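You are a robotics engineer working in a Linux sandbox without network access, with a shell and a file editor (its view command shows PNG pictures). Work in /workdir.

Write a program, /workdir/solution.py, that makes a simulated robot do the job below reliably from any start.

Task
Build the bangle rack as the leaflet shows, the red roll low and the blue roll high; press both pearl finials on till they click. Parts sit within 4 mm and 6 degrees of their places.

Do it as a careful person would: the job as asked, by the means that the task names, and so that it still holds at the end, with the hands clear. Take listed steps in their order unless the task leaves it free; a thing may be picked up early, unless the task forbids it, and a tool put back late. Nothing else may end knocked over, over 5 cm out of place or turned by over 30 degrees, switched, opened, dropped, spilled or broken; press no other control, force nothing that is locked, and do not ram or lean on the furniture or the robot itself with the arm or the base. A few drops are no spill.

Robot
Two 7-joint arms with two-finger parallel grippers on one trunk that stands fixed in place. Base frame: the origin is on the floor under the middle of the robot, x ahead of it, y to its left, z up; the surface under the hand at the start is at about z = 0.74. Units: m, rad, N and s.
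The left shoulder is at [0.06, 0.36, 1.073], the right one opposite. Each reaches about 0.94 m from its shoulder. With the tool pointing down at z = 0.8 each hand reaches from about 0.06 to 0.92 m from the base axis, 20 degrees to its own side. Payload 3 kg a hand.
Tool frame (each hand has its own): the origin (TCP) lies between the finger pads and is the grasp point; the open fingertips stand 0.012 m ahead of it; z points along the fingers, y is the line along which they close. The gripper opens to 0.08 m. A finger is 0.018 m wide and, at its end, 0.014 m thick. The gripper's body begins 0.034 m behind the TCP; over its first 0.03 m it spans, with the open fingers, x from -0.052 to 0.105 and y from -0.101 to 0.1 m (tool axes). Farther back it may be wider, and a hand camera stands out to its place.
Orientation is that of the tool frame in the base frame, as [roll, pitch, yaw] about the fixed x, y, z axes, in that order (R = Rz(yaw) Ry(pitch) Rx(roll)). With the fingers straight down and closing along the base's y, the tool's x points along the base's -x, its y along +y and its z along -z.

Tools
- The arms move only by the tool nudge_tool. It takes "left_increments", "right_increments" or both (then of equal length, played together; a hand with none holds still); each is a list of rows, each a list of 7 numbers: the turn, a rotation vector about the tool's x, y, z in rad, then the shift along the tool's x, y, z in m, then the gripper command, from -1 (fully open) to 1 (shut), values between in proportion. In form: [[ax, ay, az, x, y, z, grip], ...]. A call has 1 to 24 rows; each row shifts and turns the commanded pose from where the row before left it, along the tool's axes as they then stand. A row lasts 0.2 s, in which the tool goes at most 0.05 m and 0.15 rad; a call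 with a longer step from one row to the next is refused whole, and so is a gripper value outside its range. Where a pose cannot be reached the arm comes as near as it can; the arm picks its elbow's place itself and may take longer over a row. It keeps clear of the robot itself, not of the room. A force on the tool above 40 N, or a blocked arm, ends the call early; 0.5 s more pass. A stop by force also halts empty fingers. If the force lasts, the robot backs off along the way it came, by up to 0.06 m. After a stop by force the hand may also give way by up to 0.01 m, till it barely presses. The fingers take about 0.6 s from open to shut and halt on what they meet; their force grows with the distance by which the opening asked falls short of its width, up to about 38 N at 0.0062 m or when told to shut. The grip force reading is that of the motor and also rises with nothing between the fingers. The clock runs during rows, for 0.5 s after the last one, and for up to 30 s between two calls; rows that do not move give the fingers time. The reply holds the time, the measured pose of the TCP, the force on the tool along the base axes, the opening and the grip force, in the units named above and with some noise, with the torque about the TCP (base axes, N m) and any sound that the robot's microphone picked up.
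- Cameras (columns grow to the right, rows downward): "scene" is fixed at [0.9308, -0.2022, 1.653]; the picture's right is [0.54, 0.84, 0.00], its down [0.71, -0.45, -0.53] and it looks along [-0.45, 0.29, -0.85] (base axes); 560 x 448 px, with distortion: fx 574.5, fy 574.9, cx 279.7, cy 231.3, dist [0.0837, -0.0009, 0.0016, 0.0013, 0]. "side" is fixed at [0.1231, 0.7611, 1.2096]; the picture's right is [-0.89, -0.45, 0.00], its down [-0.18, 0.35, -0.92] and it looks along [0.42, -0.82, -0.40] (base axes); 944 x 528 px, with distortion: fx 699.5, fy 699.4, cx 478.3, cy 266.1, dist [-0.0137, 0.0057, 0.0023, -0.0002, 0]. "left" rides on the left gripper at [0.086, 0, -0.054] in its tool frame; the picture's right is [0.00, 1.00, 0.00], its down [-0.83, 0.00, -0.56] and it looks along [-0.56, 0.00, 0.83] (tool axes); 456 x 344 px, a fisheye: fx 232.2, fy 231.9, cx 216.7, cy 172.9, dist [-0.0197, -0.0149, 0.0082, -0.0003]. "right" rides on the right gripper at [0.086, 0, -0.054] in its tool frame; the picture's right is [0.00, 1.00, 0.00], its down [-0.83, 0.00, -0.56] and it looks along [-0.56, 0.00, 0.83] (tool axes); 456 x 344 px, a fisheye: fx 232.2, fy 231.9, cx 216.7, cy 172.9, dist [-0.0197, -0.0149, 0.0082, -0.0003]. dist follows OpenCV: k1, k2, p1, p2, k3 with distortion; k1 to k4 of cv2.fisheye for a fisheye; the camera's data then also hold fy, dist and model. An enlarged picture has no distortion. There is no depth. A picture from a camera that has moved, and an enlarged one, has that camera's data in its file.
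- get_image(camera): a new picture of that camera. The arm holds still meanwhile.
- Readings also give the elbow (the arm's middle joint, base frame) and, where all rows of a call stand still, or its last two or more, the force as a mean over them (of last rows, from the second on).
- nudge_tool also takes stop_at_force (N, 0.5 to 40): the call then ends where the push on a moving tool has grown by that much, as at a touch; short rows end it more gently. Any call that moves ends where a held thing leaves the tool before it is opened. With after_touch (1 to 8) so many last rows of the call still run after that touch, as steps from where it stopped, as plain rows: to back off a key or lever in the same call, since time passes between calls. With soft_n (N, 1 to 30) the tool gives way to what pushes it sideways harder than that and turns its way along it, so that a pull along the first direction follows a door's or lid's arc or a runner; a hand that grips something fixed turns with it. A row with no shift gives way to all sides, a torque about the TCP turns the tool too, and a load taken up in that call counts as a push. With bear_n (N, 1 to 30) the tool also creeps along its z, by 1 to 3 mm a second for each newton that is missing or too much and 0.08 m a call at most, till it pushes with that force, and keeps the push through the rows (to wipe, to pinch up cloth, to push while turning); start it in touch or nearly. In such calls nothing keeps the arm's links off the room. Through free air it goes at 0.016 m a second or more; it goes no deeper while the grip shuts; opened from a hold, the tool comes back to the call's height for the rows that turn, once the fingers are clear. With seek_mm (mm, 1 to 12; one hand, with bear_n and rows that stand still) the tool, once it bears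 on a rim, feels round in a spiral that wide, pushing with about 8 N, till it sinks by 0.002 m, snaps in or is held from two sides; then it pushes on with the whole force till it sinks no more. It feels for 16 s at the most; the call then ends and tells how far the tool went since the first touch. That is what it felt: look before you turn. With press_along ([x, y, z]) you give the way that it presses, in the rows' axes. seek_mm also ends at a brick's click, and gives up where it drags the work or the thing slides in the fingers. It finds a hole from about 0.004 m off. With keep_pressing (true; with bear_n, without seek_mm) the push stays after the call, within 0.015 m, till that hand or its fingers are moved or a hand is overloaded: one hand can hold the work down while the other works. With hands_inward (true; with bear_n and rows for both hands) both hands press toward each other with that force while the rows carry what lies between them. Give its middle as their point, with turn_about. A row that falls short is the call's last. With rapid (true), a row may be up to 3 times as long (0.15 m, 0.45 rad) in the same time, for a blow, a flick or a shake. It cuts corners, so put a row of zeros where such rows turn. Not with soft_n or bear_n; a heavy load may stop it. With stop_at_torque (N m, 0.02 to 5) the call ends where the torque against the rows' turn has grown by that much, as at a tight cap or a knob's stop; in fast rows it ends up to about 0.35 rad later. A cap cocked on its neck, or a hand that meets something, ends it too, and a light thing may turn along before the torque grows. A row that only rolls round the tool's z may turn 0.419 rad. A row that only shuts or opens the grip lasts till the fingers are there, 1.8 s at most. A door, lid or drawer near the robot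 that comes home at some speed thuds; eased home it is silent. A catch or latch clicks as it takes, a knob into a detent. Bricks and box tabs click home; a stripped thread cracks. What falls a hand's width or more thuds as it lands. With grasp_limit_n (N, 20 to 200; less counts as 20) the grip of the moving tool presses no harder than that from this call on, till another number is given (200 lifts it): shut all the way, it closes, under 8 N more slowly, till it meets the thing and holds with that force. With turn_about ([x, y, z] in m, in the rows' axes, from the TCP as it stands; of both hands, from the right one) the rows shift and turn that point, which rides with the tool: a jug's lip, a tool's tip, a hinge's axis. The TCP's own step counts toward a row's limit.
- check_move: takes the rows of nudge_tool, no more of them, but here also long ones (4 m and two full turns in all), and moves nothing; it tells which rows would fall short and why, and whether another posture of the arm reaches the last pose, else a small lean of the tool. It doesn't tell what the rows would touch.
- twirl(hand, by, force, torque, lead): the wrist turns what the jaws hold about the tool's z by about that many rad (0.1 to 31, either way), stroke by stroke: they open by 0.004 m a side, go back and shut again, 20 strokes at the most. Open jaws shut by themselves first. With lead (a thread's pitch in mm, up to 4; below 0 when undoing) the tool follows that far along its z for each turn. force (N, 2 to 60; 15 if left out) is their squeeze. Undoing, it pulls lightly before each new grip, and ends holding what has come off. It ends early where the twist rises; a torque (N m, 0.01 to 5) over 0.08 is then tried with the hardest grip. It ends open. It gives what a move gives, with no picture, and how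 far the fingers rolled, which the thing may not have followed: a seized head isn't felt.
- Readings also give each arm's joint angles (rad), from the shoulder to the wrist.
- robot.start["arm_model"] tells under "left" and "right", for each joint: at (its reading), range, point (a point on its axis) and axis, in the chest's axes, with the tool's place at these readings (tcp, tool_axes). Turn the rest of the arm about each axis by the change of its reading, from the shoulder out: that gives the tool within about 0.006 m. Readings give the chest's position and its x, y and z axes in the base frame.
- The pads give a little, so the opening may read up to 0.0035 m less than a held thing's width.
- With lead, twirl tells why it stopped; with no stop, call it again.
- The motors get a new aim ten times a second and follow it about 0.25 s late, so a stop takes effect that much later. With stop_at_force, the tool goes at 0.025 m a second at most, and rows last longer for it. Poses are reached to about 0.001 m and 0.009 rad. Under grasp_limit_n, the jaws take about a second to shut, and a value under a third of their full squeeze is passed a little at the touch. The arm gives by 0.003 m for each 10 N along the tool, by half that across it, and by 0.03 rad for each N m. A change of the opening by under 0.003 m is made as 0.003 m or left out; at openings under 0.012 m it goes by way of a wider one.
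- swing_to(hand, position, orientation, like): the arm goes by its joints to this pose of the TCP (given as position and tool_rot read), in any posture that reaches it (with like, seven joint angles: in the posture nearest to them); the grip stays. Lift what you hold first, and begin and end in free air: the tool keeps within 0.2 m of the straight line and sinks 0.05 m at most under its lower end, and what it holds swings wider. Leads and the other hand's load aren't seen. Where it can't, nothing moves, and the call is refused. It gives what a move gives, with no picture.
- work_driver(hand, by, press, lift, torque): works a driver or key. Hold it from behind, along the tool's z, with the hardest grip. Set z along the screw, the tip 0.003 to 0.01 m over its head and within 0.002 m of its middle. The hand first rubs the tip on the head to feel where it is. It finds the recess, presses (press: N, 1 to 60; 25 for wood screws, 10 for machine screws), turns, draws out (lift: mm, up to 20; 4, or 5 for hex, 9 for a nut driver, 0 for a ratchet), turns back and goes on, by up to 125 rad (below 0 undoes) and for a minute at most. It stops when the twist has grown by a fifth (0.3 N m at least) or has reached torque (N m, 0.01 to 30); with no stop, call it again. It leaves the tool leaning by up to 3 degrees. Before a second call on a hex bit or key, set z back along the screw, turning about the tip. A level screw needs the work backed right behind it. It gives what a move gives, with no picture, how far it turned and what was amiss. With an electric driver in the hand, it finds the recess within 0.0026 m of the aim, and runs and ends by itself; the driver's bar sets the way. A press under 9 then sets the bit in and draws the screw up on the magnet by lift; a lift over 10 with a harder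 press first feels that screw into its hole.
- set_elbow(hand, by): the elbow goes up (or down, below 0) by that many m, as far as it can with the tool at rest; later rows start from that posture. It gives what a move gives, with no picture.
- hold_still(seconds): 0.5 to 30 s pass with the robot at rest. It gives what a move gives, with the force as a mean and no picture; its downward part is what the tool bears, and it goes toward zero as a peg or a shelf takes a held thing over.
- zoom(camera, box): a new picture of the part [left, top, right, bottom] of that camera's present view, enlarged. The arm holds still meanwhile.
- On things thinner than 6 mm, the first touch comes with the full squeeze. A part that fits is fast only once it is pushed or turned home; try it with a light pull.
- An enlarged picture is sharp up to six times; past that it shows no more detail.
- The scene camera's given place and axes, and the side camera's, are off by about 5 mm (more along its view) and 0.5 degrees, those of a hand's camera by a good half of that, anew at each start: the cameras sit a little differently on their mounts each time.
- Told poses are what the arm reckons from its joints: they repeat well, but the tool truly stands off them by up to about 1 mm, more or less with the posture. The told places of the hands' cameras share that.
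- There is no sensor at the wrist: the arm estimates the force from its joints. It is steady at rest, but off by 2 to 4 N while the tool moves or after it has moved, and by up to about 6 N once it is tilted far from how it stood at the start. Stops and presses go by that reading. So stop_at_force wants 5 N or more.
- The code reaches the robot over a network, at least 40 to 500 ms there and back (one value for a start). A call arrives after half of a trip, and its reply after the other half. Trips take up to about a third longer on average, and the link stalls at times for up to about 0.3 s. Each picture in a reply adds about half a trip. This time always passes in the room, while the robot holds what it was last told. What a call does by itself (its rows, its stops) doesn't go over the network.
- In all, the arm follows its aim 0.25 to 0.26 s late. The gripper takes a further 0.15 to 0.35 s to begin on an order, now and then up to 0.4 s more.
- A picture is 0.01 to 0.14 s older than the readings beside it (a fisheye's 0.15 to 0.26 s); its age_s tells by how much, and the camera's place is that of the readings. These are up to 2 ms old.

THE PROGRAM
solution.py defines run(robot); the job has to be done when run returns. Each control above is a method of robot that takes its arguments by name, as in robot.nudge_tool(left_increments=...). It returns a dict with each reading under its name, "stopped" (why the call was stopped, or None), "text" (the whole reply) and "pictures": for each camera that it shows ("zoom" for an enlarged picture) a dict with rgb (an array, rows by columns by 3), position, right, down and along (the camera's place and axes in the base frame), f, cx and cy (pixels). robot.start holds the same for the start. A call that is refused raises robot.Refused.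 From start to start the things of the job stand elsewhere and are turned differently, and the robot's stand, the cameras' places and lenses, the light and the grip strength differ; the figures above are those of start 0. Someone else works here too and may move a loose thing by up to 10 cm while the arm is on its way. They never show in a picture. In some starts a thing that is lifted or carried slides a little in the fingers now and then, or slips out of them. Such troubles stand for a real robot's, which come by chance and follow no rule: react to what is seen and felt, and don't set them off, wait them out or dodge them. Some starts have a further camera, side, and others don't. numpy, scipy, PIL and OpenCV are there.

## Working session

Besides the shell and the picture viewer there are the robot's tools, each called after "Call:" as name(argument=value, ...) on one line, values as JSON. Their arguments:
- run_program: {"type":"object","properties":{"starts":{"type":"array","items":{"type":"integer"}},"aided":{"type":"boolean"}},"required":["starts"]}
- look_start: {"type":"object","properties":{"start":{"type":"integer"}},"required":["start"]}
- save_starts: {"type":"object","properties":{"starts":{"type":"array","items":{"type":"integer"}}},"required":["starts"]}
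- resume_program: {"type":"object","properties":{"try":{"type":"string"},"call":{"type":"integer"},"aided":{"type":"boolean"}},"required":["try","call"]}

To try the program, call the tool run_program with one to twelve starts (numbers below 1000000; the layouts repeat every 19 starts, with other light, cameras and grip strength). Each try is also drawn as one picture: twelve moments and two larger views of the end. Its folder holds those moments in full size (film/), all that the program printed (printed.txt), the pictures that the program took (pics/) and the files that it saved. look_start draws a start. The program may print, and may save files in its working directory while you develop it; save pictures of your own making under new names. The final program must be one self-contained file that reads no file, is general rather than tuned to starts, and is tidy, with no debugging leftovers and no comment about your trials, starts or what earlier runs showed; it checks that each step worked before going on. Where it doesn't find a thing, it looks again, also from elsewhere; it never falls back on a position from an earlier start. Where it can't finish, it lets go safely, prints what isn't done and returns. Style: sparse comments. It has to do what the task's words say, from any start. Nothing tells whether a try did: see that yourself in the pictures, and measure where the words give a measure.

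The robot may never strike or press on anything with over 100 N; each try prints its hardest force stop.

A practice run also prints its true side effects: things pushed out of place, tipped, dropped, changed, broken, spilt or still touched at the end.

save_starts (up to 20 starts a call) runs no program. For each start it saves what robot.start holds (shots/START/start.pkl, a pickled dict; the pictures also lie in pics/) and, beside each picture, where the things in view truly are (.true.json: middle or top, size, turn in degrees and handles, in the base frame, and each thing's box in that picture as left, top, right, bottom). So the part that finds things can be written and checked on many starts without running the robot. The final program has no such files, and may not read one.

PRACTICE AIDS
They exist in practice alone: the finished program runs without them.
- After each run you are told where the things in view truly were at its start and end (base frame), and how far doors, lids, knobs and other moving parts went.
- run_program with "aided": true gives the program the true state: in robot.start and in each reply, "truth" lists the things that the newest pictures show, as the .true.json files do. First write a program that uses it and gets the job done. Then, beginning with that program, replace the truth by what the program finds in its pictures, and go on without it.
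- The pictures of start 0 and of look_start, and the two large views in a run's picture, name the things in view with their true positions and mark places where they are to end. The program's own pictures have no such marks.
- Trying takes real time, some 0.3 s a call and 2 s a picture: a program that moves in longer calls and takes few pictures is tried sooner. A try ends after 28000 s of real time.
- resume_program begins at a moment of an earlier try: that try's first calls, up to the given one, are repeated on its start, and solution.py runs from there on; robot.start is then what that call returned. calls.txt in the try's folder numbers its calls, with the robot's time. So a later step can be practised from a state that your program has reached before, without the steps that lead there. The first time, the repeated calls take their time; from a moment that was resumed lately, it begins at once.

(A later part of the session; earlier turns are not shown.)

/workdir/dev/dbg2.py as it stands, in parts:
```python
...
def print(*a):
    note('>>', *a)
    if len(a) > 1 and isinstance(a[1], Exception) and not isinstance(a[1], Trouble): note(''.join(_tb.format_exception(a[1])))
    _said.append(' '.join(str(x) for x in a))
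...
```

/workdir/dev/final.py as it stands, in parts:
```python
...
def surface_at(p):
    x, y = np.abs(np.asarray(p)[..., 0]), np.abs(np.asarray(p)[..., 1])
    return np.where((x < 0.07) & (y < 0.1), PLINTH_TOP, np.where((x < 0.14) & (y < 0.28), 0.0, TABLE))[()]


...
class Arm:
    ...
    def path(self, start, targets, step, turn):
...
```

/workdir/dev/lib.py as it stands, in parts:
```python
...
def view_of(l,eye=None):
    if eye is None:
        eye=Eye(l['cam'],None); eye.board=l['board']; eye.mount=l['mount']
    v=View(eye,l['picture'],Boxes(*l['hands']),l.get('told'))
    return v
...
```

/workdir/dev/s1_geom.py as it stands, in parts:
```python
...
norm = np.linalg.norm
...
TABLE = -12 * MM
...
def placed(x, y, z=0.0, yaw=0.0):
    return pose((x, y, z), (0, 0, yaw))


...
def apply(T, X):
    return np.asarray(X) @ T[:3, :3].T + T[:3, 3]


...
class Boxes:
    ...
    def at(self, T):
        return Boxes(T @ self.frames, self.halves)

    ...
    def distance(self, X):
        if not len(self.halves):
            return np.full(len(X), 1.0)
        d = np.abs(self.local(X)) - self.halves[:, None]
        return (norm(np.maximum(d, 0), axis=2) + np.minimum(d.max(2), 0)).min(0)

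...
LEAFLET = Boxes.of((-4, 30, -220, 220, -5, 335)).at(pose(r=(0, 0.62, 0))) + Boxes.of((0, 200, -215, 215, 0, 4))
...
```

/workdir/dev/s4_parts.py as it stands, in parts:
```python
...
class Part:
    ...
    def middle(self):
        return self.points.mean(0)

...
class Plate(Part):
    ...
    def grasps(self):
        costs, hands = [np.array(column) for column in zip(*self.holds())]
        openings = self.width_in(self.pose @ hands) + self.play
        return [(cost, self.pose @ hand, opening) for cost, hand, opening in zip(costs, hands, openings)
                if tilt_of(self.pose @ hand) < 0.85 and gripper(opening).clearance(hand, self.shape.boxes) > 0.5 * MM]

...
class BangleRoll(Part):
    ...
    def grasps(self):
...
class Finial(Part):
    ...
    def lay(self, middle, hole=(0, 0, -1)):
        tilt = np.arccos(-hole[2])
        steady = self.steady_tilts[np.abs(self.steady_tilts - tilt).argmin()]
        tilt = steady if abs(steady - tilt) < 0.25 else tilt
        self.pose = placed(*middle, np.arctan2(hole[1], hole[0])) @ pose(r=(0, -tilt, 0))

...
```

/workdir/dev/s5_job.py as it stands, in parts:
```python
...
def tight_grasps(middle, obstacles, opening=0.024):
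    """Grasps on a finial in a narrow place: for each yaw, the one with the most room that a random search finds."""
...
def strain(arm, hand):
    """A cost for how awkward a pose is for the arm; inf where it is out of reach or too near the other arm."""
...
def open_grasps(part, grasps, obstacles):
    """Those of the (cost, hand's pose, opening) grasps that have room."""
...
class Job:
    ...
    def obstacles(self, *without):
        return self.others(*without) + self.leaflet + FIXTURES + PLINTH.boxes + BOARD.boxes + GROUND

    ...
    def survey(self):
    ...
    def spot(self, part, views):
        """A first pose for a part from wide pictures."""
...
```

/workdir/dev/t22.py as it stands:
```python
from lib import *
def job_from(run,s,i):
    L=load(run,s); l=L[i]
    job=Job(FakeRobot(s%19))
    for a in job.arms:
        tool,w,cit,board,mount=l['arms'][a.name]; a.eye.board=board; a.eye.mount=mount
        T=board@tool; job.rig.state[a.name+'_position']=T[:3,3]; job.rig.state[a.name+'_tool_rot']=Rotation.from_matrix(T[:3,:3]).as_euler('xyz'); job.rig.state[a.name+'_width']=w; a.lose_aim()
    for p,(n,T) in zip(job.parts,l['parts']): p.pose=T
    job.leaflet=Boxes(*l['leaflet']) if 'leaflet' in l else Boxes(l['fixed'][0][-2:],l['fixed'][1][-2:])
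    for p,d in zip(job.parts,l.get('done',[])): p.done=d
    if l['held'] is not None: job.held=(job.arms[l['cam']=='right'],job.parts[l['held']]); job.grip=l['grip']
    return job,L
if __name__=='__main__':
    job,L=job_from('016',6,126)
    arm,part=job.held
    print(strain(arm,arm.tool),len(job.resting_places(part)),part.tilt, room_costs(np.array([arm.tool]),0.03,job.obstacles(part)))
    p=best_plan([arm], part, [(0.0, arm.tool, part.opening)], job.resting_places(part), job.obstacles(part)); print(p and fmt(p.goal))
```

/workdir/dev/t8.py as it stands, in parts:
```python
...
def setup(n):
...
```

View /workdir/dev/v.png

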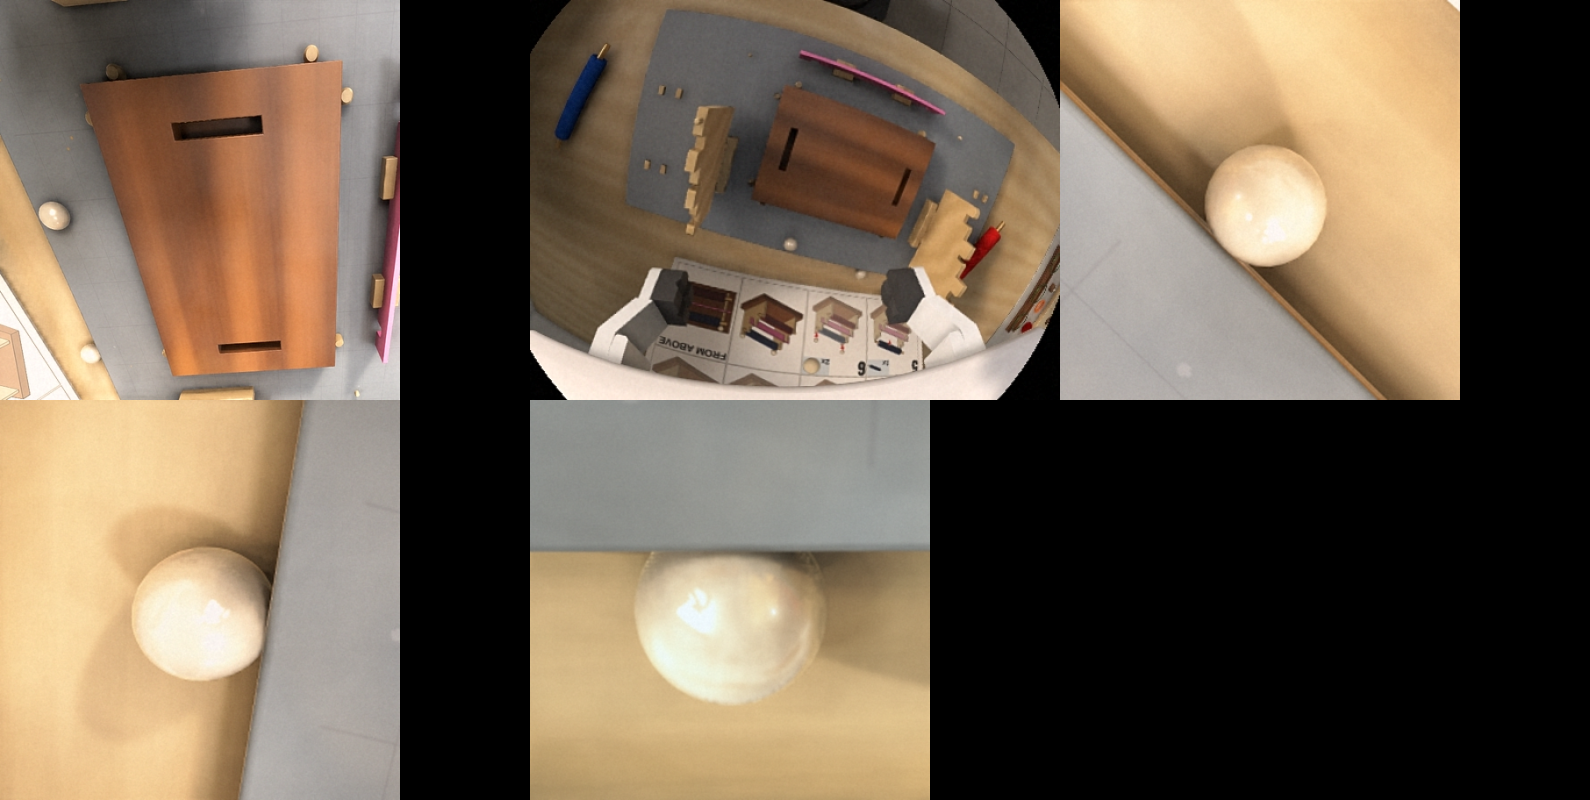

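```bash
cd /workdir/dev; cat > t30.py <<'EOF'
from t8 import *
job=setup(int(sys.argv[1]))
for p in job.parts[:5]: p.pose=p.goals[0]; p.done=True
job.finials[1].pose=None
f=job.finials[0]
ob=job.obstacles(f)
print(job.leaflet.frames[1][:3,3], job.arms[0].eye.board[:3,3])
ys=np.arange(-0.25,0.251,0.025)*1
ys=ys[ys*int(sys.argv[2])>=-1e-6]
print('     ',' '.join('%4.0f'%(y*1e3) for y in ys))
for x in np.arange(0.19,-0.15,-0.02):
    row=[]
    for y in ys:
        f.lay((x,y,surface_at((x,y))+0.0075))
        if ob.distance(f.middle[None]+[0,0,0.002])[0]<0.0088: row.append('   .'); continue
        g=open_grasps(f,f.grasps(),ob)
        ok=lambda g: any(np.isfinite(strain(a,h)) for c,h,w in sorted(g,key=lambda x:x[0])[:12] for a in job.arms)
        if g and ok(g): row.append('   o'); continue
        g=open_grasps(f,tight_grasps(f.middle,ob),ob)
        row.append('   t' if g and ok(g) else '   X')
    print('%5.0f'%(x*1e3),' '.join(row),flush=True)
EOF
(python3 t30.py 17 1 > o1.txt 2>&1 &  python3 t30.py 4 -1 > o2.txt 2>&1; wait); cat o1.txt o2.txt; python3 - <<'EOF'
from t8 import *
for n in range(19):
    j=setup(n); print(n,[ (np.round(f.middle[:2]*1e3).astype(int).tolist(),int(np.degrees(f.tilt))) for f in j.finials if f.pose is not None], np.round(j.leaflet.frames[1][:2,3]*1e3-[100,0]), np.round(j.arms[0].eye.board[:2,3],2))
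EOF
```

```text
[ 0.27  0.   -0.01] [0.638 0.04  0.752]
        -0   25   50   75  100  125  150  175  200  225  250
  190    .    .    .    .    .    .    .    .    .    .    o
  170    .    .    .    .    .    .    .    .    .    .    o
  150    X    X    X    X    X    o    o    o    o    o    o
  130    X    X    X    X    o    o    o    o    o    o    o
  110    X    X    X    X    t    o    o    o    o    o    o
   90    X    X    X    X    X    o    o    o    o    o    o
   70    .    .    .    .    .    .    .    .    o    .    .
   50    X    X    X    .    X    .    .    .    o    o    o
   30    X    X    X    .    t    .    .    .    o    o    o
   10    X    X    X    .    X    .    .    .    o    o    o
  -10    X    X    X    .    X    X    X    o    o    o    o
  -30    X    X    X    .    t    o    o    o    o    .    .
  -50    X    X    X    .    t    o    o    o    o    o    o
  -70    t    t    t    t    t    o    o    o    o    o    o
  -90    t    t    t    t    o    o    .    o    o    o    o
 -110    o    .    .    o    o    o    o    o    o    o    o
 -130    o    o    o    o    o    o    o    o    o    o    o
[ 0.28499315 -0.07173832 -0.01      ] [0.438 0.04  0.752]
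      -250 -225 -200 -175 -150 -125 -100  -75  -50  -25   -0
  190    .    .    .    .    .    .    .    .    .    .    .
  170    o    o    o    o    o    o    o    X    X    X    X
  150    o    o    o    o    o    o    t    X    X    X    X
  130    o    o    o    o    o    o    o    o    X    t    t
  110    o    o    o    o    o    o    o    t    X    X    t
   90    o    o    o    o    o    o    t    X    X    X    X
   70    .    .    o    .    .    .    .    .    .    .    .
   50    o    o    o    .    .    .    .    .    X    X    X
   30    o    o    o    .    .    .    .    .    X    X    X
   10    o    o    o    .    .    .    .    .    X    X    X
  -10    o    o    o    o    X    X    .    .    X    X    X
  -30    .    .    o    o    o    o    .    .    X    X    X
  -50    o    o    o    o    o    o    .    .    X    X    X
  -70    o    o    o    o    o    o    .    t    X    X    X
  -90    o    o    o    o    .    o    o    X    t    X    t
 -110    X    o    o    o    o    o    o    o    .    .    o
 -130    X    X    o    o    o    o    o    o    o    o    o
0 [([-151, -7], 0), ([-135, -46], 0)] [210.  91.] [0.54 0.04]
1 [([126, 196], 0), ([-178, 85], 78)] [171.  63.] [0.54 0.04]
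2 [([-165, 62], 119), ([25, -294], 0)] [218. -33.] [ 0.49 -0.01]
3 [([-117, 130], 0), ([4, -278], 0)] [170.   0.] [ 0.54 -0.06]
4 [([-114, 219], 0), ([-94, -123], 0)] [185. -72.] [0.44 0.04]
5 [([1, 181], 0), ([114, -52], 0)] [196. -73.] [ 0.49 -0.01]
6 [([-129, 238], 0), ([-164, -255], 119)] [ 194. -110.] [0.59 0.04]
7 [([-124, -153], 0), ([124, -176], 0)] [198.  41.] [0.49 0.04]
8 [([-138, 16], 0), ([127, -192], 0)] [170.   0.] [ 0.64 -0.06]
9 [([-131, -132], 0), ([-7, -217], 0)] [193.  50.] [0.54 0.04]
10 [([-139, 193], 0), ([-125, -122], 0)] [214. -12.] [ 0.59 -0.06]
11 [([3, 306], 143), ([-57, -174], 0)] [218.  38.] [ 0.49 -0.01]
12 [([103, 37], 0), ([-194, -164], 119)] [181. -50.] [0.44 0.04]
13 [([118, 28], 0), ([67, -277], 0)] [217. -61.] [ 0.59 -0.06]
14 [([-135, 64], 0), ([-116, -120], 0)] [222.   3.] [ 0.54 -0.06]
15 [([82, 321], 119), ([110, -101], 0)] [170.   0.] [ 0.64 -0.06]
16 [([8, 291], 0), ([67, 124], 0)] [207.  55.] [0.54 0.04]
17 [([149, 88], 0), ([122, -33], 0)] [170.   0.] [0.64 0.04]
18 [([-64, 186], 0), ([165, 153], 143)] [176. -72.] [0.49 0.04]
```

```bash
cd /workdir/dev; cat > t31.py <<'EOF'
from t22 import *
import os
def err(part,l):
    key = {End: 'rack end', Rail: 'tie rail', BangleRoll: 'bangle roll', Finial: 'pearl finial'}[type(part)]
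    c = apply(part.pose, {End: (0.005, 0, 0.0705), Rail: (0, 0, 0.014)}.get(type(part), (0, 0, 0)))
    return min(norm(np.array(t['centre'])-l['P']-c) for x in l['tr'] for t in x if t['name']==key)*1e3
for d in sorted(glob.glob('/workdir/runs/01[56]_start*')):
    run,s=os.path.basename(d).split('_start'); s=int(s)
    job,L=job_from(run,s,16)
    idx=[i for i in range(17) if L[i]['picture'].get('model')=='fisheye']; idx=[idx[1],idx[2],idx[-2],idx[-1]]
    views=[view_of(L[i]) for i in idx]; l=dict(P=L[16]['P'],tr=[L[i]['truth'] for i in idx])
    job.overviews=views; job.leaflet=LEAFLET.at(placed(0.17,0,TABLE))
    job.search=lambda part,views=(): None if isinstance(part,Finial) else job.spot(part,views)
    t=time.time(); job.survey()
    print(run,s,idx,['None' if p.pose is None else '%.2f/%.1f'%(p.share,err(p,l)) for p in job.parts[:5]],round(time.time()-t,1),flush=True)
EOF
python3 t31.py
```

```text
015 1 [7, 8, 15, 16] ['0.89/0.9', '0.82/1.0', '0.94/1.1', '0.87/1.3', '0.88/0.9'] 4.4
015 11 [7, 8, 15, 16] ['0.85/0.5', '0.85/0.8', '0.93/0.9', '0.82/1.6', '0.82/3.0'] 4.0
015 12 [7, 8, 15, 16] ['0.91/1.1', '0.78/1.5', '0.89/1.6', '0.86/2.0', '0.82/1.4'] 5.3
015 2 [7, 8, 15, 16] ['0.88/0.2', '0.90/1.0', '0.83/1.5', '0.83/2.9', '0.75/2.8'] 3.9
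016 10 [7, 8, 15, 16] ['0.74/2.0', '0.63/2.1', '0.59/2.0', '0.74/3.1', '0.65/3.2'] 8.6
016 13 [7, 8, 15, 16] ['0.89/0.9', '0.84/1.2', '0.78/1.5', '0.77/1.6', '0.88/0.9'] 6.2
016 14 [7, 8, 15, 16] ['0.84/0.8', '0.78/1.2', '0.85/2.2', '0.75/1.3', '0.76/2.8'] 5.2
016 15 [7, 8, 15, 16] ['0.73/2.3', '0.71/1.0', '0.72/15.6', '0.80/3.5', '0.77/3.1'] 9.0
016 17 [7, 8, 15, 16] ['0.89/0.7', '0.89/0.9', '0.83/0.7', '0.70/2.9', '0.76/2.1'] 4.3
016 3 [7, 8, 15, 16] ['0.79/0.6', '0.81/1.0', '0.83/1.1', '0.74/2.5', '0.88/0.7'] 6.0
016 4 [7, 8, 15, 16] ['0.86/0.8', '0.87/1.3', '0.85/1.2', '0.93/0.6', '0.75/2.5'] 4.4
016 5 [7, 8, 15, 16] ['0.86/1.1', '0.83/0.9', '0.81/1.1', '0.81/1.7', '0.59/2.4'] 4.2
016 6 [7, 8, 15, 16] ['0.85/0.4', '0.79/1.7', '0.80/0.6', '0.80/1.9', '0.63/4.3'] 5.2
016 7 [7, 8, 15, 16] ['0.87/0.4', '0.84/1.2', '0.80/0.5', '0.79/2.1', '0.86/2.1'] 4.1
016 8 [7, 8, 15, 16] ['0.79/1.5', '0.79/1.5', '0.79/1.6', '0.77/1.9', '0.71/3.7'] 8.9
016 9 [7, 8, 15, 16] ['0.91/1.6', '0.83/1.7', '0.85/2.0', '0.70/3.0', '0.93/1.5'] 4.0
```

Call:
run_program(starts=[1,6,8,9,12,15,17,171,190,16,18,0], aided=true)

```text
start 1: the program ran to its end; ended at 1000 s after 591 calls; force stops 0; side effects: none; picture: runs/017_start1/film.png
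truly, at the start (base frame, m): rack end middle [0.583, 0.19, 0.822], turned -90.0 degrees; rack end middle [0.573, -0.11, 0.822], turned 90.0 degrees; tie rail middle [0.428, 0.04, 0.766], turned -90.0 degrees; bangle roll middle [0.523, 0.307, 0.767], turned 7.0 degrees; bangle roll middle [0.528, -0.17, 0.767], turned -13.0 degrees; pearl finial middle [0.664, 0.236, 0.76], turned -129.0 degrees; pearl finial middle [0.36, 0.125, 0.749], turned 56.0 degrees; bangle rack leaflet middle [0.804, 0.103, 0.873], turned -88.0 degrees; rack plinth middle [0.538, 0.04, 0.763], turned -90.0 degrees; grey work board middle [0.538, 0.04, 0.755], turned -90.0 degrees
truly, at the end (base frame, m): rack end middle [0.543, 0.115, 0.826], turned -90.0 degrees; rack end middle [0.543, -0.035, 0.826], turned -90.0 degrees; tie rail middle [0.539, 0.04, 0.855], turned -90.0 degrees; bangle roll middle [0.496, 0.039, 0.839], turned -90.0 degrees; bangle roll middle [0.58, 0.041, 0.879], turned -90.0 degrees; pearl finial middle [0.598, 0.115, 0.897], turned -129.0 degrees; pearl finial middle [0.598, -0.035, 0.897], turned 67.0 degrees
trouble: the left hand was stopped: stopped in row 6 (left hand): the  | the rack is built

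start 6: the program ran to its end; ended at 1492 s after 923 calls; force stops 0; side effects: none; picture: runs/017_start6/film.png
truly, at the start (base frame, m): rack end middle [0.633, 0.19, 0.822], turned -90.0 degrees; rack end middle [0.623, -0.11, 0.822], turned 90.0 degrees; tie rail middle [0.478, 0.04, 0.766], turned -90.0 degrees; bangle roll middle [0.509, 0.25, 0.767], turned 97.0 degrees; bangle roll middle [0.614, -0.235, 0.767], turned -105.0 degrees; pearl finial middle [0.459, 0.278, 0.76], turned 4.0 degrees; pearl finial middle [0.424, -0.215, 0.748], turned 51.0 degrees; rack plinth middle [0.588, 0.04, 0.763], turned -90.0 degrees; grey work board middle [0.588, 0.04, 0.755], turned -90.0 degrees; bangle rack leaflet middle [0.877, -0.069, 0.873], turned -101.0 degrees
truly, at the end (base frame, m): rack end middle [0.593, 0.115, 0.826], turned -90.0 degrees; rack end middle [0.593, -0.035, 0.826], turned -90.0 degrees; tie rail middle [0.589, 0.04, 0.855], turned -90.0 degrees; bangle roll middle [0.547, 0.04, 0.839], turned 90.0 degrees; bangle roll middle [0.63, 0.041, 0.879], turned -90.0 degrees; pearl finial middle [0.648, 0.115, 0.897], turned 6.0 degrees; pearl finial middle [0.648, -0.035, 0.897], turned -19.0 degrees
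trouble: a finial does not get onto its peg | the rack is built

start 8: the program ran to its end; ended at 576 s after 377 calls; force stops 0; side effects: none; picture: runs/017_start8/film.png
truly, at the start (base frame, m): rack end middle [0.683, 0.09, 0.822], turned -90.0 degrees; rack end middle [0.673, -0.21, 0.822], turned 90.0 degrees; tie rail middle [0.528, -0.06, 0.766], turned -90.0 degrees; bangle roll middle [0.517, 0.37, 0.755], turned -153.0 degrees; bangle roll middle [0.523, -0.324, 0.767], turned 76.0 degrees; pearl finial middle [0.5, -0.044, 0.76], turned 39.0 degrees; pearl finial middle [0.765, -0.252, 0.76], turned 128.0 degrees; rack plinth middle [0.638, -0.06, 0.763], turned -90.0 degrees; grey work board middle [0.638, -0.06, 0.755], turned -90.0 degrees
truly, at the end (base frame, m): rack end middle [0.643, 0.015, 0.826], turned -90.0 degrees; rack end middle [0.643, -0.135, 0.826], turned -90.0 degrees; tie rail middle [0.638, -0.06, 0.855], turned -90.0 degrees; bangle roll middle [0.597, -0.06, 0.839], turned -90.0 degrees; bangle roll middle [0.68, -0.06, 0.879], turned 90.0 degrees; pearl finial middle [0.698, 0.015, 0.897], turned 55.0 degrees; pearl finial middle [0.698, -0.135, 0.897], turned 128.0 degrees
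the rack is built

start 9: the program ran to its end; ended at 1152 s after 812 calls; force stops 0; side effects: br finial2 on the floor; picture: runs/017_start9/film.png
truly, at the start (base frame, m): rack end middle [0.583, 0.19, 0.822], turned -90.0 degrees; rack end middle [0.573, -0.11, 0.822], turned 90.0 degrees; tie rail middle [0.428, 0.04, 0.766], turned -90.0 degrees; bangle roll middle [0.626, 0.418, 0.755], turned -61.0 degrees; bangle roll middle [0.649, 0.036, 0.767], turned -88.0 degrees; pearl finial middle [0.407, -0.092, 0.76], turned -139.0 degrees; pearl finial middle [0.531, -0.177, 0.76], turned 15.0 degrees; rack plinth middle [0.538, 0.04, 0.763], turned -90.0 degrees; grey work board middle [0.538, 0.04, 0.755], turned -90.0 degrees; bangle rack leaflet middle [0.826, 0.091, 0.873], turned -97.0 degrees
truly, at the end (base frame, m): rack end middle [0.543, 0.115, 0.826], turned -90.0 degrees; rack end middle [0.543, -0.035, 0.827], turned -90.0 degrees; tie rail middle [0.538, 0.04, 0.855], turned -90.0 degrees; bangle roll middle [0.496, 0.041, 0.839], turned -90.0 degrees; bangle roll middle [0.58, 0.039, 0.879], turned -90.0 degrees; pearl finial middle [0.407, -0.092, 0.76], turned -139.0 degrees
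trouble: the right hand was stopped: stopped in row 4 (right hand): th | trouble: the finial is not to be found | trouble: the finial is not to be found | trouble: the finial is not to be found | trouble: the finial is not to be found | trouble: the finial is not to be found | stopped: gave up after 6 tries | not done: finial, finial

start 12: the program ran to its end; ended at 1095 s after 710 calls; force stops 0; side effects: none; picture: runs/017_start12/film.png
truly, at the start (base frame, m): rack end middle [0.483, 0.19, 0.822], turned -90.0 degrees; rack end middle [0.473, -0.11, 0.822], turned 90.0 degrees; tie rail middle [0.328, 0.04, 0.766], turned -90.0 degrees; bangle roll middle [0.476, 0.242, 0.767], turned -175.0 degrees; bangle roll middle [0.485, -0.149, 0.767], turned 169.0 degrees; pearl finial middle [0.541, 0.077, 0.76], turned 31.0 degrees; pearl finial middle [0.244, -0.124, 0.748], turned 98.0 degrees; bangle rack leaflet middle [0.714, -0.011, 0.873], turned -84.0 degrees; rack plinth middle [0.438, 0.04, 0.763], turned -90.0 degrees; grey work board middle [0.438, 0.04, 0.755], turned -90.0 degrees
truly, at the end (base frame, m): rack end middle [0.443, 0.115, 0.826], turned -90.0 degrees; rack end middle [0.443, -0.034, 0.827], turned -90.0 degrees; tie rail middle [0.438, 0.041, 0.855], turned -90.0 degrees; bangle roll middle [0.396, 0.04, 0.839], turned 90.0 degrees; bangle roll middle [0.481, 0.039, 0.879], turned 90.0 degrees; pearl finial middle [0.498, 0.115, 0.897], turned 33.0 degrees; pearl finial middle [0.498, -0.034, 0.897], turned -163.0 degrees
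trouble: the finial is not seen where it lay | trouble: there is no room to take the finial | trouble: a finial does not get onto its peg | the rack is built

start 15: the program ran to its end; ended at 844 s after 469 calls; force stops 0; side effects: none; picture: runs/017_start15/film.png
truly, at the start (base frame, m): rack end middle [0.683, 0.09, 0.822], turned -90.0 degrees; rack end middle [0.673, -0.21, 0.822], turned 90.0 degrees; tie rail middle [0.528, -0.06, 0.766], turned -90.0 degrees; bangle roll middle [0.59, 0.145, 0.767], turned -12.0 degrees; bangle roll middle [0.572, -0.333, 0.767], turned 87.0 degrees; pearl finial middle [0.72, 0.261, 0.748], turned 47.0 degrees; pearl finial middle [0.748, -0.161, 0.76], turned 60.0 degrees; rack plinth middle [0.638, -0.06, 0.763], turned -90.0 degrees; grey work board middle [0.638, -0.06, 0.755], turned -90.0 degrees
truly, at the end (base frame, m): rack end middle [0.643, 0.015, 0.826], turned -90.0 degrees; rack end middle [0.643, -0.135, 0.826], turned -90.0 degrees; tie rail middle [0.639, -0.06, 0.855], turned -90.0 degrees; bangle roll middle [0.596, -0.06, 0.839], turned -90.0 degrees; bangle roll middle [0.681, -0.059, 0.879], turned 90.0 degrees; pearl finial middle [0.698, 0.015, 0.897], turned 21.0 degrees; pearl finial middle [0.698, -0.135, 0.897], turned 59.0 degrees
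the rack is built

start 17: the program ran to its end; ended at 818 s after 529 calls; force stops 0; side effects: none; picture: runs/017_start17/film.png
truly, at the start (base frame, m): rack end middle [0.683, 0.19, 0.822], turned -90.0 degrees; rack end middle [0.673, -0.11, 0.822], turned 90.0 degrees; tie rail middle [0.528, 0.04, 0.766], turned -90.0 degrees; bangle roll middle [0.711, 0.314, 0.767], turned 155.0 degrees; bangle roll middle [0.639, -0.354, 0.755], turned 155.0 degrees; pearl finial middle [0.787, 0.128, 0.749], turned -157.0 degrees; pearl finial middle [0.76, 0.007, 0.76], turned 151.0 degrees; rack plinth middle [0.638, 0.04, 0.763], turned -90.0 degrees; grey work board middle [0.638, 0.04, 0.755], turned -90.0 degrees
truly, at the end (base frame, m): rack end middle [0.643, 0.115, 0.826], turned -90.0 degrees; rack end middle [0.643, -0.035, 0.827], turned -90.0 degrees; tie rail middle [0.638, 0.04, 0.855], turned -90.0 degrees; bangle roll middle [0.597, 0.041, 0.839], turned 90.0 degrees; bangle roll middle [0.68, 0.039, 0.879], turned 90.0 degrees; pearl finial middle [0.698, 0.116, 0.897], turned 92.0 degrees; pearl finial middle [0.698, -0.035, 0.897], turned 150.0 degrees
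trouble: the left hand was stopped: stopped in row 12 (left hand): the | the rack is built

start 171: the program ran to its end; ended at 813 s after 504 calls; force stops 0; side effects: none; picture: runs/017_start171/film.png
truly, at the start (base frame, m): rack end middle [0.583, 0.19, 0.822], turned -90.0 degrees; rack end middle [0.573, -0.11, 0.822], turned 90.0 degrees; tie rail middle [0.428, 0.04, 0.766], turned -90.0 degrees; bangle roll middle [0.508, 0.275, 0.771], turned -15.0 degrees; bangle roll middle [0.541, -0.255, 0.765], turned -95.0 degrees; pearl finial middle [0.387, 0.033, 0.748], turned 174.0 degrees; pearl finial middle [0.403, -0.006, 0.76], turned -99.0 degrees; rack plinth middle [0.538, 0.04, 0.763], turned -90.0 degrees; grey work board middle [0.538, 0.04, 0.755], turned -90.0 degrees; bangle rack leaflet middle [0.843, 0.131, 0.873], turned -89.0 degrees
truly, at the end (base frame, m): rack end middle [0.543, 0.114, 0.827], turned -90.0 degrees; rack end middle [0.543, -0.035, 0.826], turned -90.0 degrees; tie rail middle [0.538, 0.039, 0.855], turned -90.0 degrees; bangle roll middle [0.496, 0.039, 0.839], turned -90.0 degrees; bangle roll middle [0.58, 0.04, 0.879], turned -90.0 degrees; pearl finial middle [0.598, 0.114, 0.897], turned -156.0 degrees; pearl finial middle [0.598, -0.035, 0.897], turned -142.0 degrees
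trouble: the fingers did not close on the red roll | trouble: the left hand was stopped: stopped in row 4 (left hand): the  | trouble: the fingers did not close on the red roll | trouble: the fingers did not close on the red roll | the rack is built

start 190: the program ran to its end; ended at 859 s after 467 calls; force stops 0; side effects: none; picture: runs/017_start190/film.png
truly, at the start (base frame, m): rack end middle [0.583, 0.19, 0.822], turned -90.0 degrees; rack end middle [0.573, -0.11, 0.822], turned 90.0 degrees; tie rail middle [0.428, 0.04, 0.766], turned -90.0 degrees; bangle roll middle [0.508, 0.275, 0.771], turned -15.0 degrees; bangle roll middle [0.541, -0.255, 0.765], turned -95.0 degrees; pearl finial middle [0.387, 0.033, 0.748], turned 174.0 degrees; pearl finial middle [0.403, -0.006, 0.76], turned -99.0 degrees; rack plinth middle [0.538, 0.04, 0.763], turned -90.0 degrees; grey work board middle [0.538, 0.04, 0.755], turned -90.0 degrees; bangle rack leaflet middle [0.843, 0.131, 0.873], turned -89.0 degrees
truly, at the end (base frame, m): rack end middle [0.543, 0.116, 0.827], turned -90.0 degrees; rack end middle [0.543, -0.035, 0.826], turned -90.0 degrees; tie rail middle [0.539, 0.041, 0.855], turned -90.0 degrees; bangle roll middle [0.497, 0.04, 0.839], turned -90.0 degrees; bangle roll middle [0.581, 0.041, 0.879], turned -90.0 degrees; pearl finial middle [0.598, 0.116, 0.897], turned -119.0 degrees; pearl finial middle [0.598, -0.035, 0.897], turned -143.0 degrees
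trouble: the finial is not seen where it lay | the rack is built

start 16: the program ran to its end; ended at 690 s after 449 calls; force stops 0; side effects: none; picture: runs/017_start16/film.png
truly, at the start (base frame, m): rack end middle [0.583, 0.19, 0.822], turned -90.0 degrees; rack end middle [0.573, -0.11, 0.822], turned 90.0 degrees; tie rail middle [0.428, 0.04, 0.766], turned -90.0 degrees; bangle roll middle [0.568, 0.267, 0.771], turned -169.0 degrees; bangle roll middle [0.466, -0.229, 0.767], turned 160.0 degrees; pearl finial middle [0.546, 0.331, 0.748], turned -104.0 degrees; pearl finial middle [0.605, 0.164, 0.76], turned -94.0 degrees; rack plinth middle [0.538, 0.04, 0.763], turned -90.0 degrees; grey work board middle [0.538, 0.04, 0.755], turned -90.0 degrees; bangle rack leaflet middle [0.84, 0.095, 0.873], turned -93.0 degrees
truly, at the end (base frame, m): rack end middle [0.543, 0.115, 0.826], turned -90.0 degrees; rack end middle [0.543, -0.035, 0.826], turned -90.0 degrees; tie rail middle [0.539, 0.04, 0.855], turned -90.0 degrees; bangle roll middle [0.496, 0.04, 0.839], turned 90.0 degrees; bangle roll middle [0.581, 0.041, 0.879], turned 90.0 degrees; pearl finial middle [0.598, -0.034, 0.897], turned -45.0 degrees; pearl finial middle [0.598, 0.115, 0.897], turned -117.0 degrees
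trouble: the left hand was stopped: stopped in row 2 (left hand): the  | the rack is built

start 18: the program ran to its end; ended at 690 s after 478 calls; force stops 0; side effects: none; picture: runs/017_start18/film.png
truly, at the start (base frame, m): rack end middle [0.533, 0.19, 0.822], turned -90.0 degrees; rack end middle [0.523, -0.11, 0.822], turned 90.0 degrees; tie rail middle [0.378, 0.04, 0.766], turned -90.0 degrees; bangle roll middle [0.421, 0.317, 0.767], turned -5.0 degrees; bangle roll middle [0.382, -0.181, 0.767], turned 115.0 degrees; pearl finial middle [0.653, 0.193, 0.748], turned 116.0 degrees; pearl finial middle [0.424, 0.226, 0.76], turned 80.0 degrees; bangle rack leaflet middle [0.759, -0.032, 0.873], turned -89.0 degrees; rack plinth middle [0.488, 0.04, 0.763], turned -90.0 degrees; grey work board middle [0.488, 0.04, 0.755], turned -90.0 degrees
truly, at the end (base frame, m): rack end middle [0.493, 0.115, 0.826], turned -90.0 degrees; rack end middle [0.493, -0.035, 0.826], turned -90.0 degrees; tie rail middle [0.488, 0.04, 0.855], turned -90.0 degrees; bangle roll middle [0.447, 0.04, 0.839], turned -90.0 degrees; bangle roll middle [0.531, 0.04, 0.879], turned 90.0 degrees; pearl finial middle [0.548, -0.035, 0.897], turned 98.0 degrees; pearl finial middle [0.548, 0.115, 0.897], turned 66.0 degrees
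the rack is built

start 0: the program ran to its end; ended at 626 s after 398 calls; force stops 0; side effects: none; picture: runs/017_start0/film.png
truly, at the start (base frame, m): rack end middle [0.583, 0.19, 0.822], turned -90.0 degrees; rack end middle [0.573, -0.11, 0.822], turned 90.0 degrees; tie rail middle [0.428, 0.04, 0.766], turned -90.0 degrees; bangle roll middle [0.508, 0.275, 0.771], turned -15.0 degrees; bangle roll middle [0.541, -0.255, 0.765], turned -95.0 degrees; pearl finial middle [0.387, 0.033, 0.748], turned 174.0 degrees; pearl finial middle [0.403, -0.006, 0.76], turned -99.0 degrees; rack plinth middle [0.538, 0.04, 0.763], turned -90.0 degrees; grey work board middle [0.538, 0.04, 0.755], turned -90.0 degrees; bangle rack leaflet middle [0.843, 0.131, 0.873], turned -89.0 degrees
truly, at the end (base frame, m): rack end middle [0.542, 0.115, 0.826], turned -90.0 degrees; rack end middle [0.543, -0.035, 0.827], turned -90.0 degrees; tie rail middle [0.538, 0.04, 0.855], turned -90.0 degrees; bangle roll middle [0.496, 0.04, 0.839], turned -90.0 degrees; bangle roll middle [0.579, 0.041, 0.879], turned -90.0 degrees; pearl finial middle [0.597, 0.115, 0.897], turned -156.0 degrees; pearl finial middle [0.597, -0.034, 0.897], turned -127.0 degrees
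trouble: the fingers did not close on the red roll | the rack is built
```

```bash
cd /workdir/runs; grep -n -A22 "done: blue" 017_start9/notes.txt | cut -c1-210; echo; grep -B6 -A3 "did not close" 017_start171/notes.txt 017_start0/notes.txt -h | cut -c1-210
```

```text
80:>> done: blue roll
81-      hole n2 tilt 64 dark 0.005 h 8.3 miss 0.1
82-#314 t448 study_finial True finial L67 sh -1.00 est [  -7.4 -216.9    8.3] err [-0.4  0.1  0.3] yaw 15.0 tilt 0 hole 0.0
83-#314 take finial right c0.48 hand [  -7.4 -216.9   13.3    0.     0.     0. ] w0.034 to [ 60. -75.] t0
84-#320 t456 confirm finial L68 sh -1.00 est [  -7.7 -217.     8.3] err [-0.7 -0.   0.3] yaw 15.0 tilt 0
85-#322 t460 touch False tool [  -7.4 -216.9   13.8] F [-0.7  0.   0.1]
86-#326 t463 check_hold finial L69 sh 1.00 est [  -6.7 -216.9   38.4] err [ 0.3  0.1 -0.6] yaw 14.0 tilt 5 tool [  -7.4 -217.    43.3] F [-0.8  0.6  0.1] w 0.0165 grip [-0.7  0.1  4.9]
87-   #327 nudge_tool ['heard: thud, thud, thud, thud', 'stopped in row 4 (right hand): the held thing left the tool; the commanded pose is now the measured one']
88->> trouble: the right hand was stopped: stopped in row 4 (right hand): the held thing left the tool; the commanded pose is now the measured one
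89-#329 t467 recover 
90-#333 t471 spot False finial L70 sh 1.00 
91-#336 t474 spot False finial L71 sh 1.00 
92-#343 t482 study_finial False finial L73 sh 1.00 est [-331.1  -38.3   -4. ] err [-200.1   93.7  -12. ] yaw -139.0 tilt 0 hole 0.0
93-#348 t489 study_finial False finial L74 sh 1.00 est [-227.2  116.4   -4. ] err [-96.2 248.4 -12. ] yaw -139.0 tilt 0 hole 0.0
94-#353 t496 study_finial False finial L75 sh 1.00 est [-333.1 -138.1   -4. ] err [-202.1   -6.1  -12. ] yaw -139.0 tilt 0 hole 0.0
95-#356 t498 study_finial False finial L76 sh 1.00 est [-331.1 -162.6   -4. ] err [-200.1  -30.6  -12. ] yaw -139.0 tilt 0 hole 0.0
96-#356 t498 spot False finial L76 sh 1.00 
97-#364 t507 study_finial False finial L78 sh 1.00 est [-322.2 -265.7   -4. ] err [-191.2 -133.7  -12. ] yaw -139.0 tilt 0 hole 0.0
98-#364 t507 spot False finial L78 sh 1.00 
99-#369 t516 spot False finial L79 sh 1.00 
100-#373 t523 spot False finial L80 sh 1.00 
101-#381 t535 study_finial False finial L82 sh 1.00 est [-333.   140.1   -4. ] err [-202.   272.1  -12. ] yaw -139.0 tilt 0 hole 0.0
102-#386 t541 study_finial False finial L83 sh 1.00 est [-231.3  382.3   -4. ] err [-100.3  514.3  -12. ] yaw -139.0 tilt 0 hole 0.0

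>> done: tie rail
#237 t380 clear_ahead 
#247 t400 study True red roll L53 sh 0.98 est [-31.4 234.8  19.2] err [0.6 0.8 0.2] yaw -13.0 tilt 13 off 326.4
#247 take red roll left c1.09 hand [-31.3 234.8  18.2  -0.2   0.   -0.1] w0.050 to [-42.   0.] t25
#253 t410 confirm red roll L54 sh 0.98 est [-31.3 234.6  18.2] err [ 0.7  0.6 -0.8] yaw -13.0 tilt 13
#255 t414 touch False tool [-31.2 234.1  16.8] F [-0.7  0.7 -0.9]
>> trouble: the fingers did not close on the red roll
#259 t420 recover 
#269 t436 study True red roll L56 sh 0.97 est [-31.8 234.6  19.5] err [0.2 0.6 0.5] yaw -13.0 tilt 13 off 326.5
#269 take red roll left c1.43 hand [-43.4 237.3  17.7  -0.2   0.   -0.1] w0.050 to [-42.   0.] t25
--
#284 t459 recover 
#288 t464 spot True red roll L59 sh 0.70 est [-42.3 234.6  24. ] err [-0.3 -0.4  6. ] yaw -6.0 tilt 25
#297 t480 study True red roll L61 sh 0.97 est [-42.  235.4  18. ] err [-0.   0.4 -0. ] yaw -6.0 tilt 25 off 336.6
#297 take red roll left c1.10 hand [-42.  235.4  17.   -0.1   0.   -0. ] w0.050 to [-42.   0.] t25
#303 t489 confirm red roll L62 sh 0.98 est [-41.7 235.8  16.9] err [ 0.3  0.8 -1.1] yaw -6.0 tilt 25
#305 t494 touch False tool [-41.6 235.6  16.1] F [-0.7  0.2  0.9]
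>> trouble: the fingers did not close on the red roll
#309 t500 recover 
#319 t517 study True red roll L64 sh 0.98 est [-41.7 235.6  17.9] err [ 0.3  0.6 -0.1] yaw -6.0 tilt 25 off 336.9
#319 take red roll left c1.45 hand [-41.6 235.6  16.9  -3.2   0.    0. ] w0.050 to [-42.   0.] t25
#325 t530 confirm red roll L65 sh 0.99 est [-41.7 235.4  17.5] err [ 0.3  0.4 -0.5] yaw -6.0 tilt 25
#327 t535 touch False tool [-41.6 234.6  16.2] F [-0.2  0.4 -1.1]
>> trouble: the fingers did not close on the red roll
#331 t541 recover 
#341 t557 study True red roll L67 sh 0.98 est [-41.7 235.4  18. ] err [0.3 0.4 0. ] yaw -6.0 tilt 25 off 336.8
#341 take red roll left c1.43 hand [-53.6 236.6  16.6  -0.1   0.   -0. ] w0.050 to [-42.   0.] t25
--
>> done: tie rail
#218 t344 clear_ahead  cpu3.4
#227 t361 study True red roll L49 sh 0.87 est [-31.4 233.6  19.5] err [ 1.6 -0.4  0.5] yaw -12.0 tilt 12 off 326.7
#227 take red roll left c1.37 hand [-31.4 233.6  18.5  -0.2   0.   -0.1] w0.050 to [-42.   0.] t30
#233 t371 confirm red roll L50 sh 0.98 est [-31.3 234.5  18.4] err [ 1.7  0.5 -0.6] yaw -12.0 tilt 12
#235 t376 touch False tool [-31.5 235.1  17.4] F [0.2 0.3 0.5]
>> trouble: the fingers did not close on the red roll
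#239 t382 recover 
#249 t397 study True red roll L52 sh 0.94 est [-31.7 233.8  19.3] err [ 1.3 -0.2  0.3] yaw -12.0 tilt 11 off 327.5
#249 take red roll left c1.52 hand [-19.9 231.3  19.   -0.2   0.   -0.1] w0.050 to [-42.   0.] t35
```

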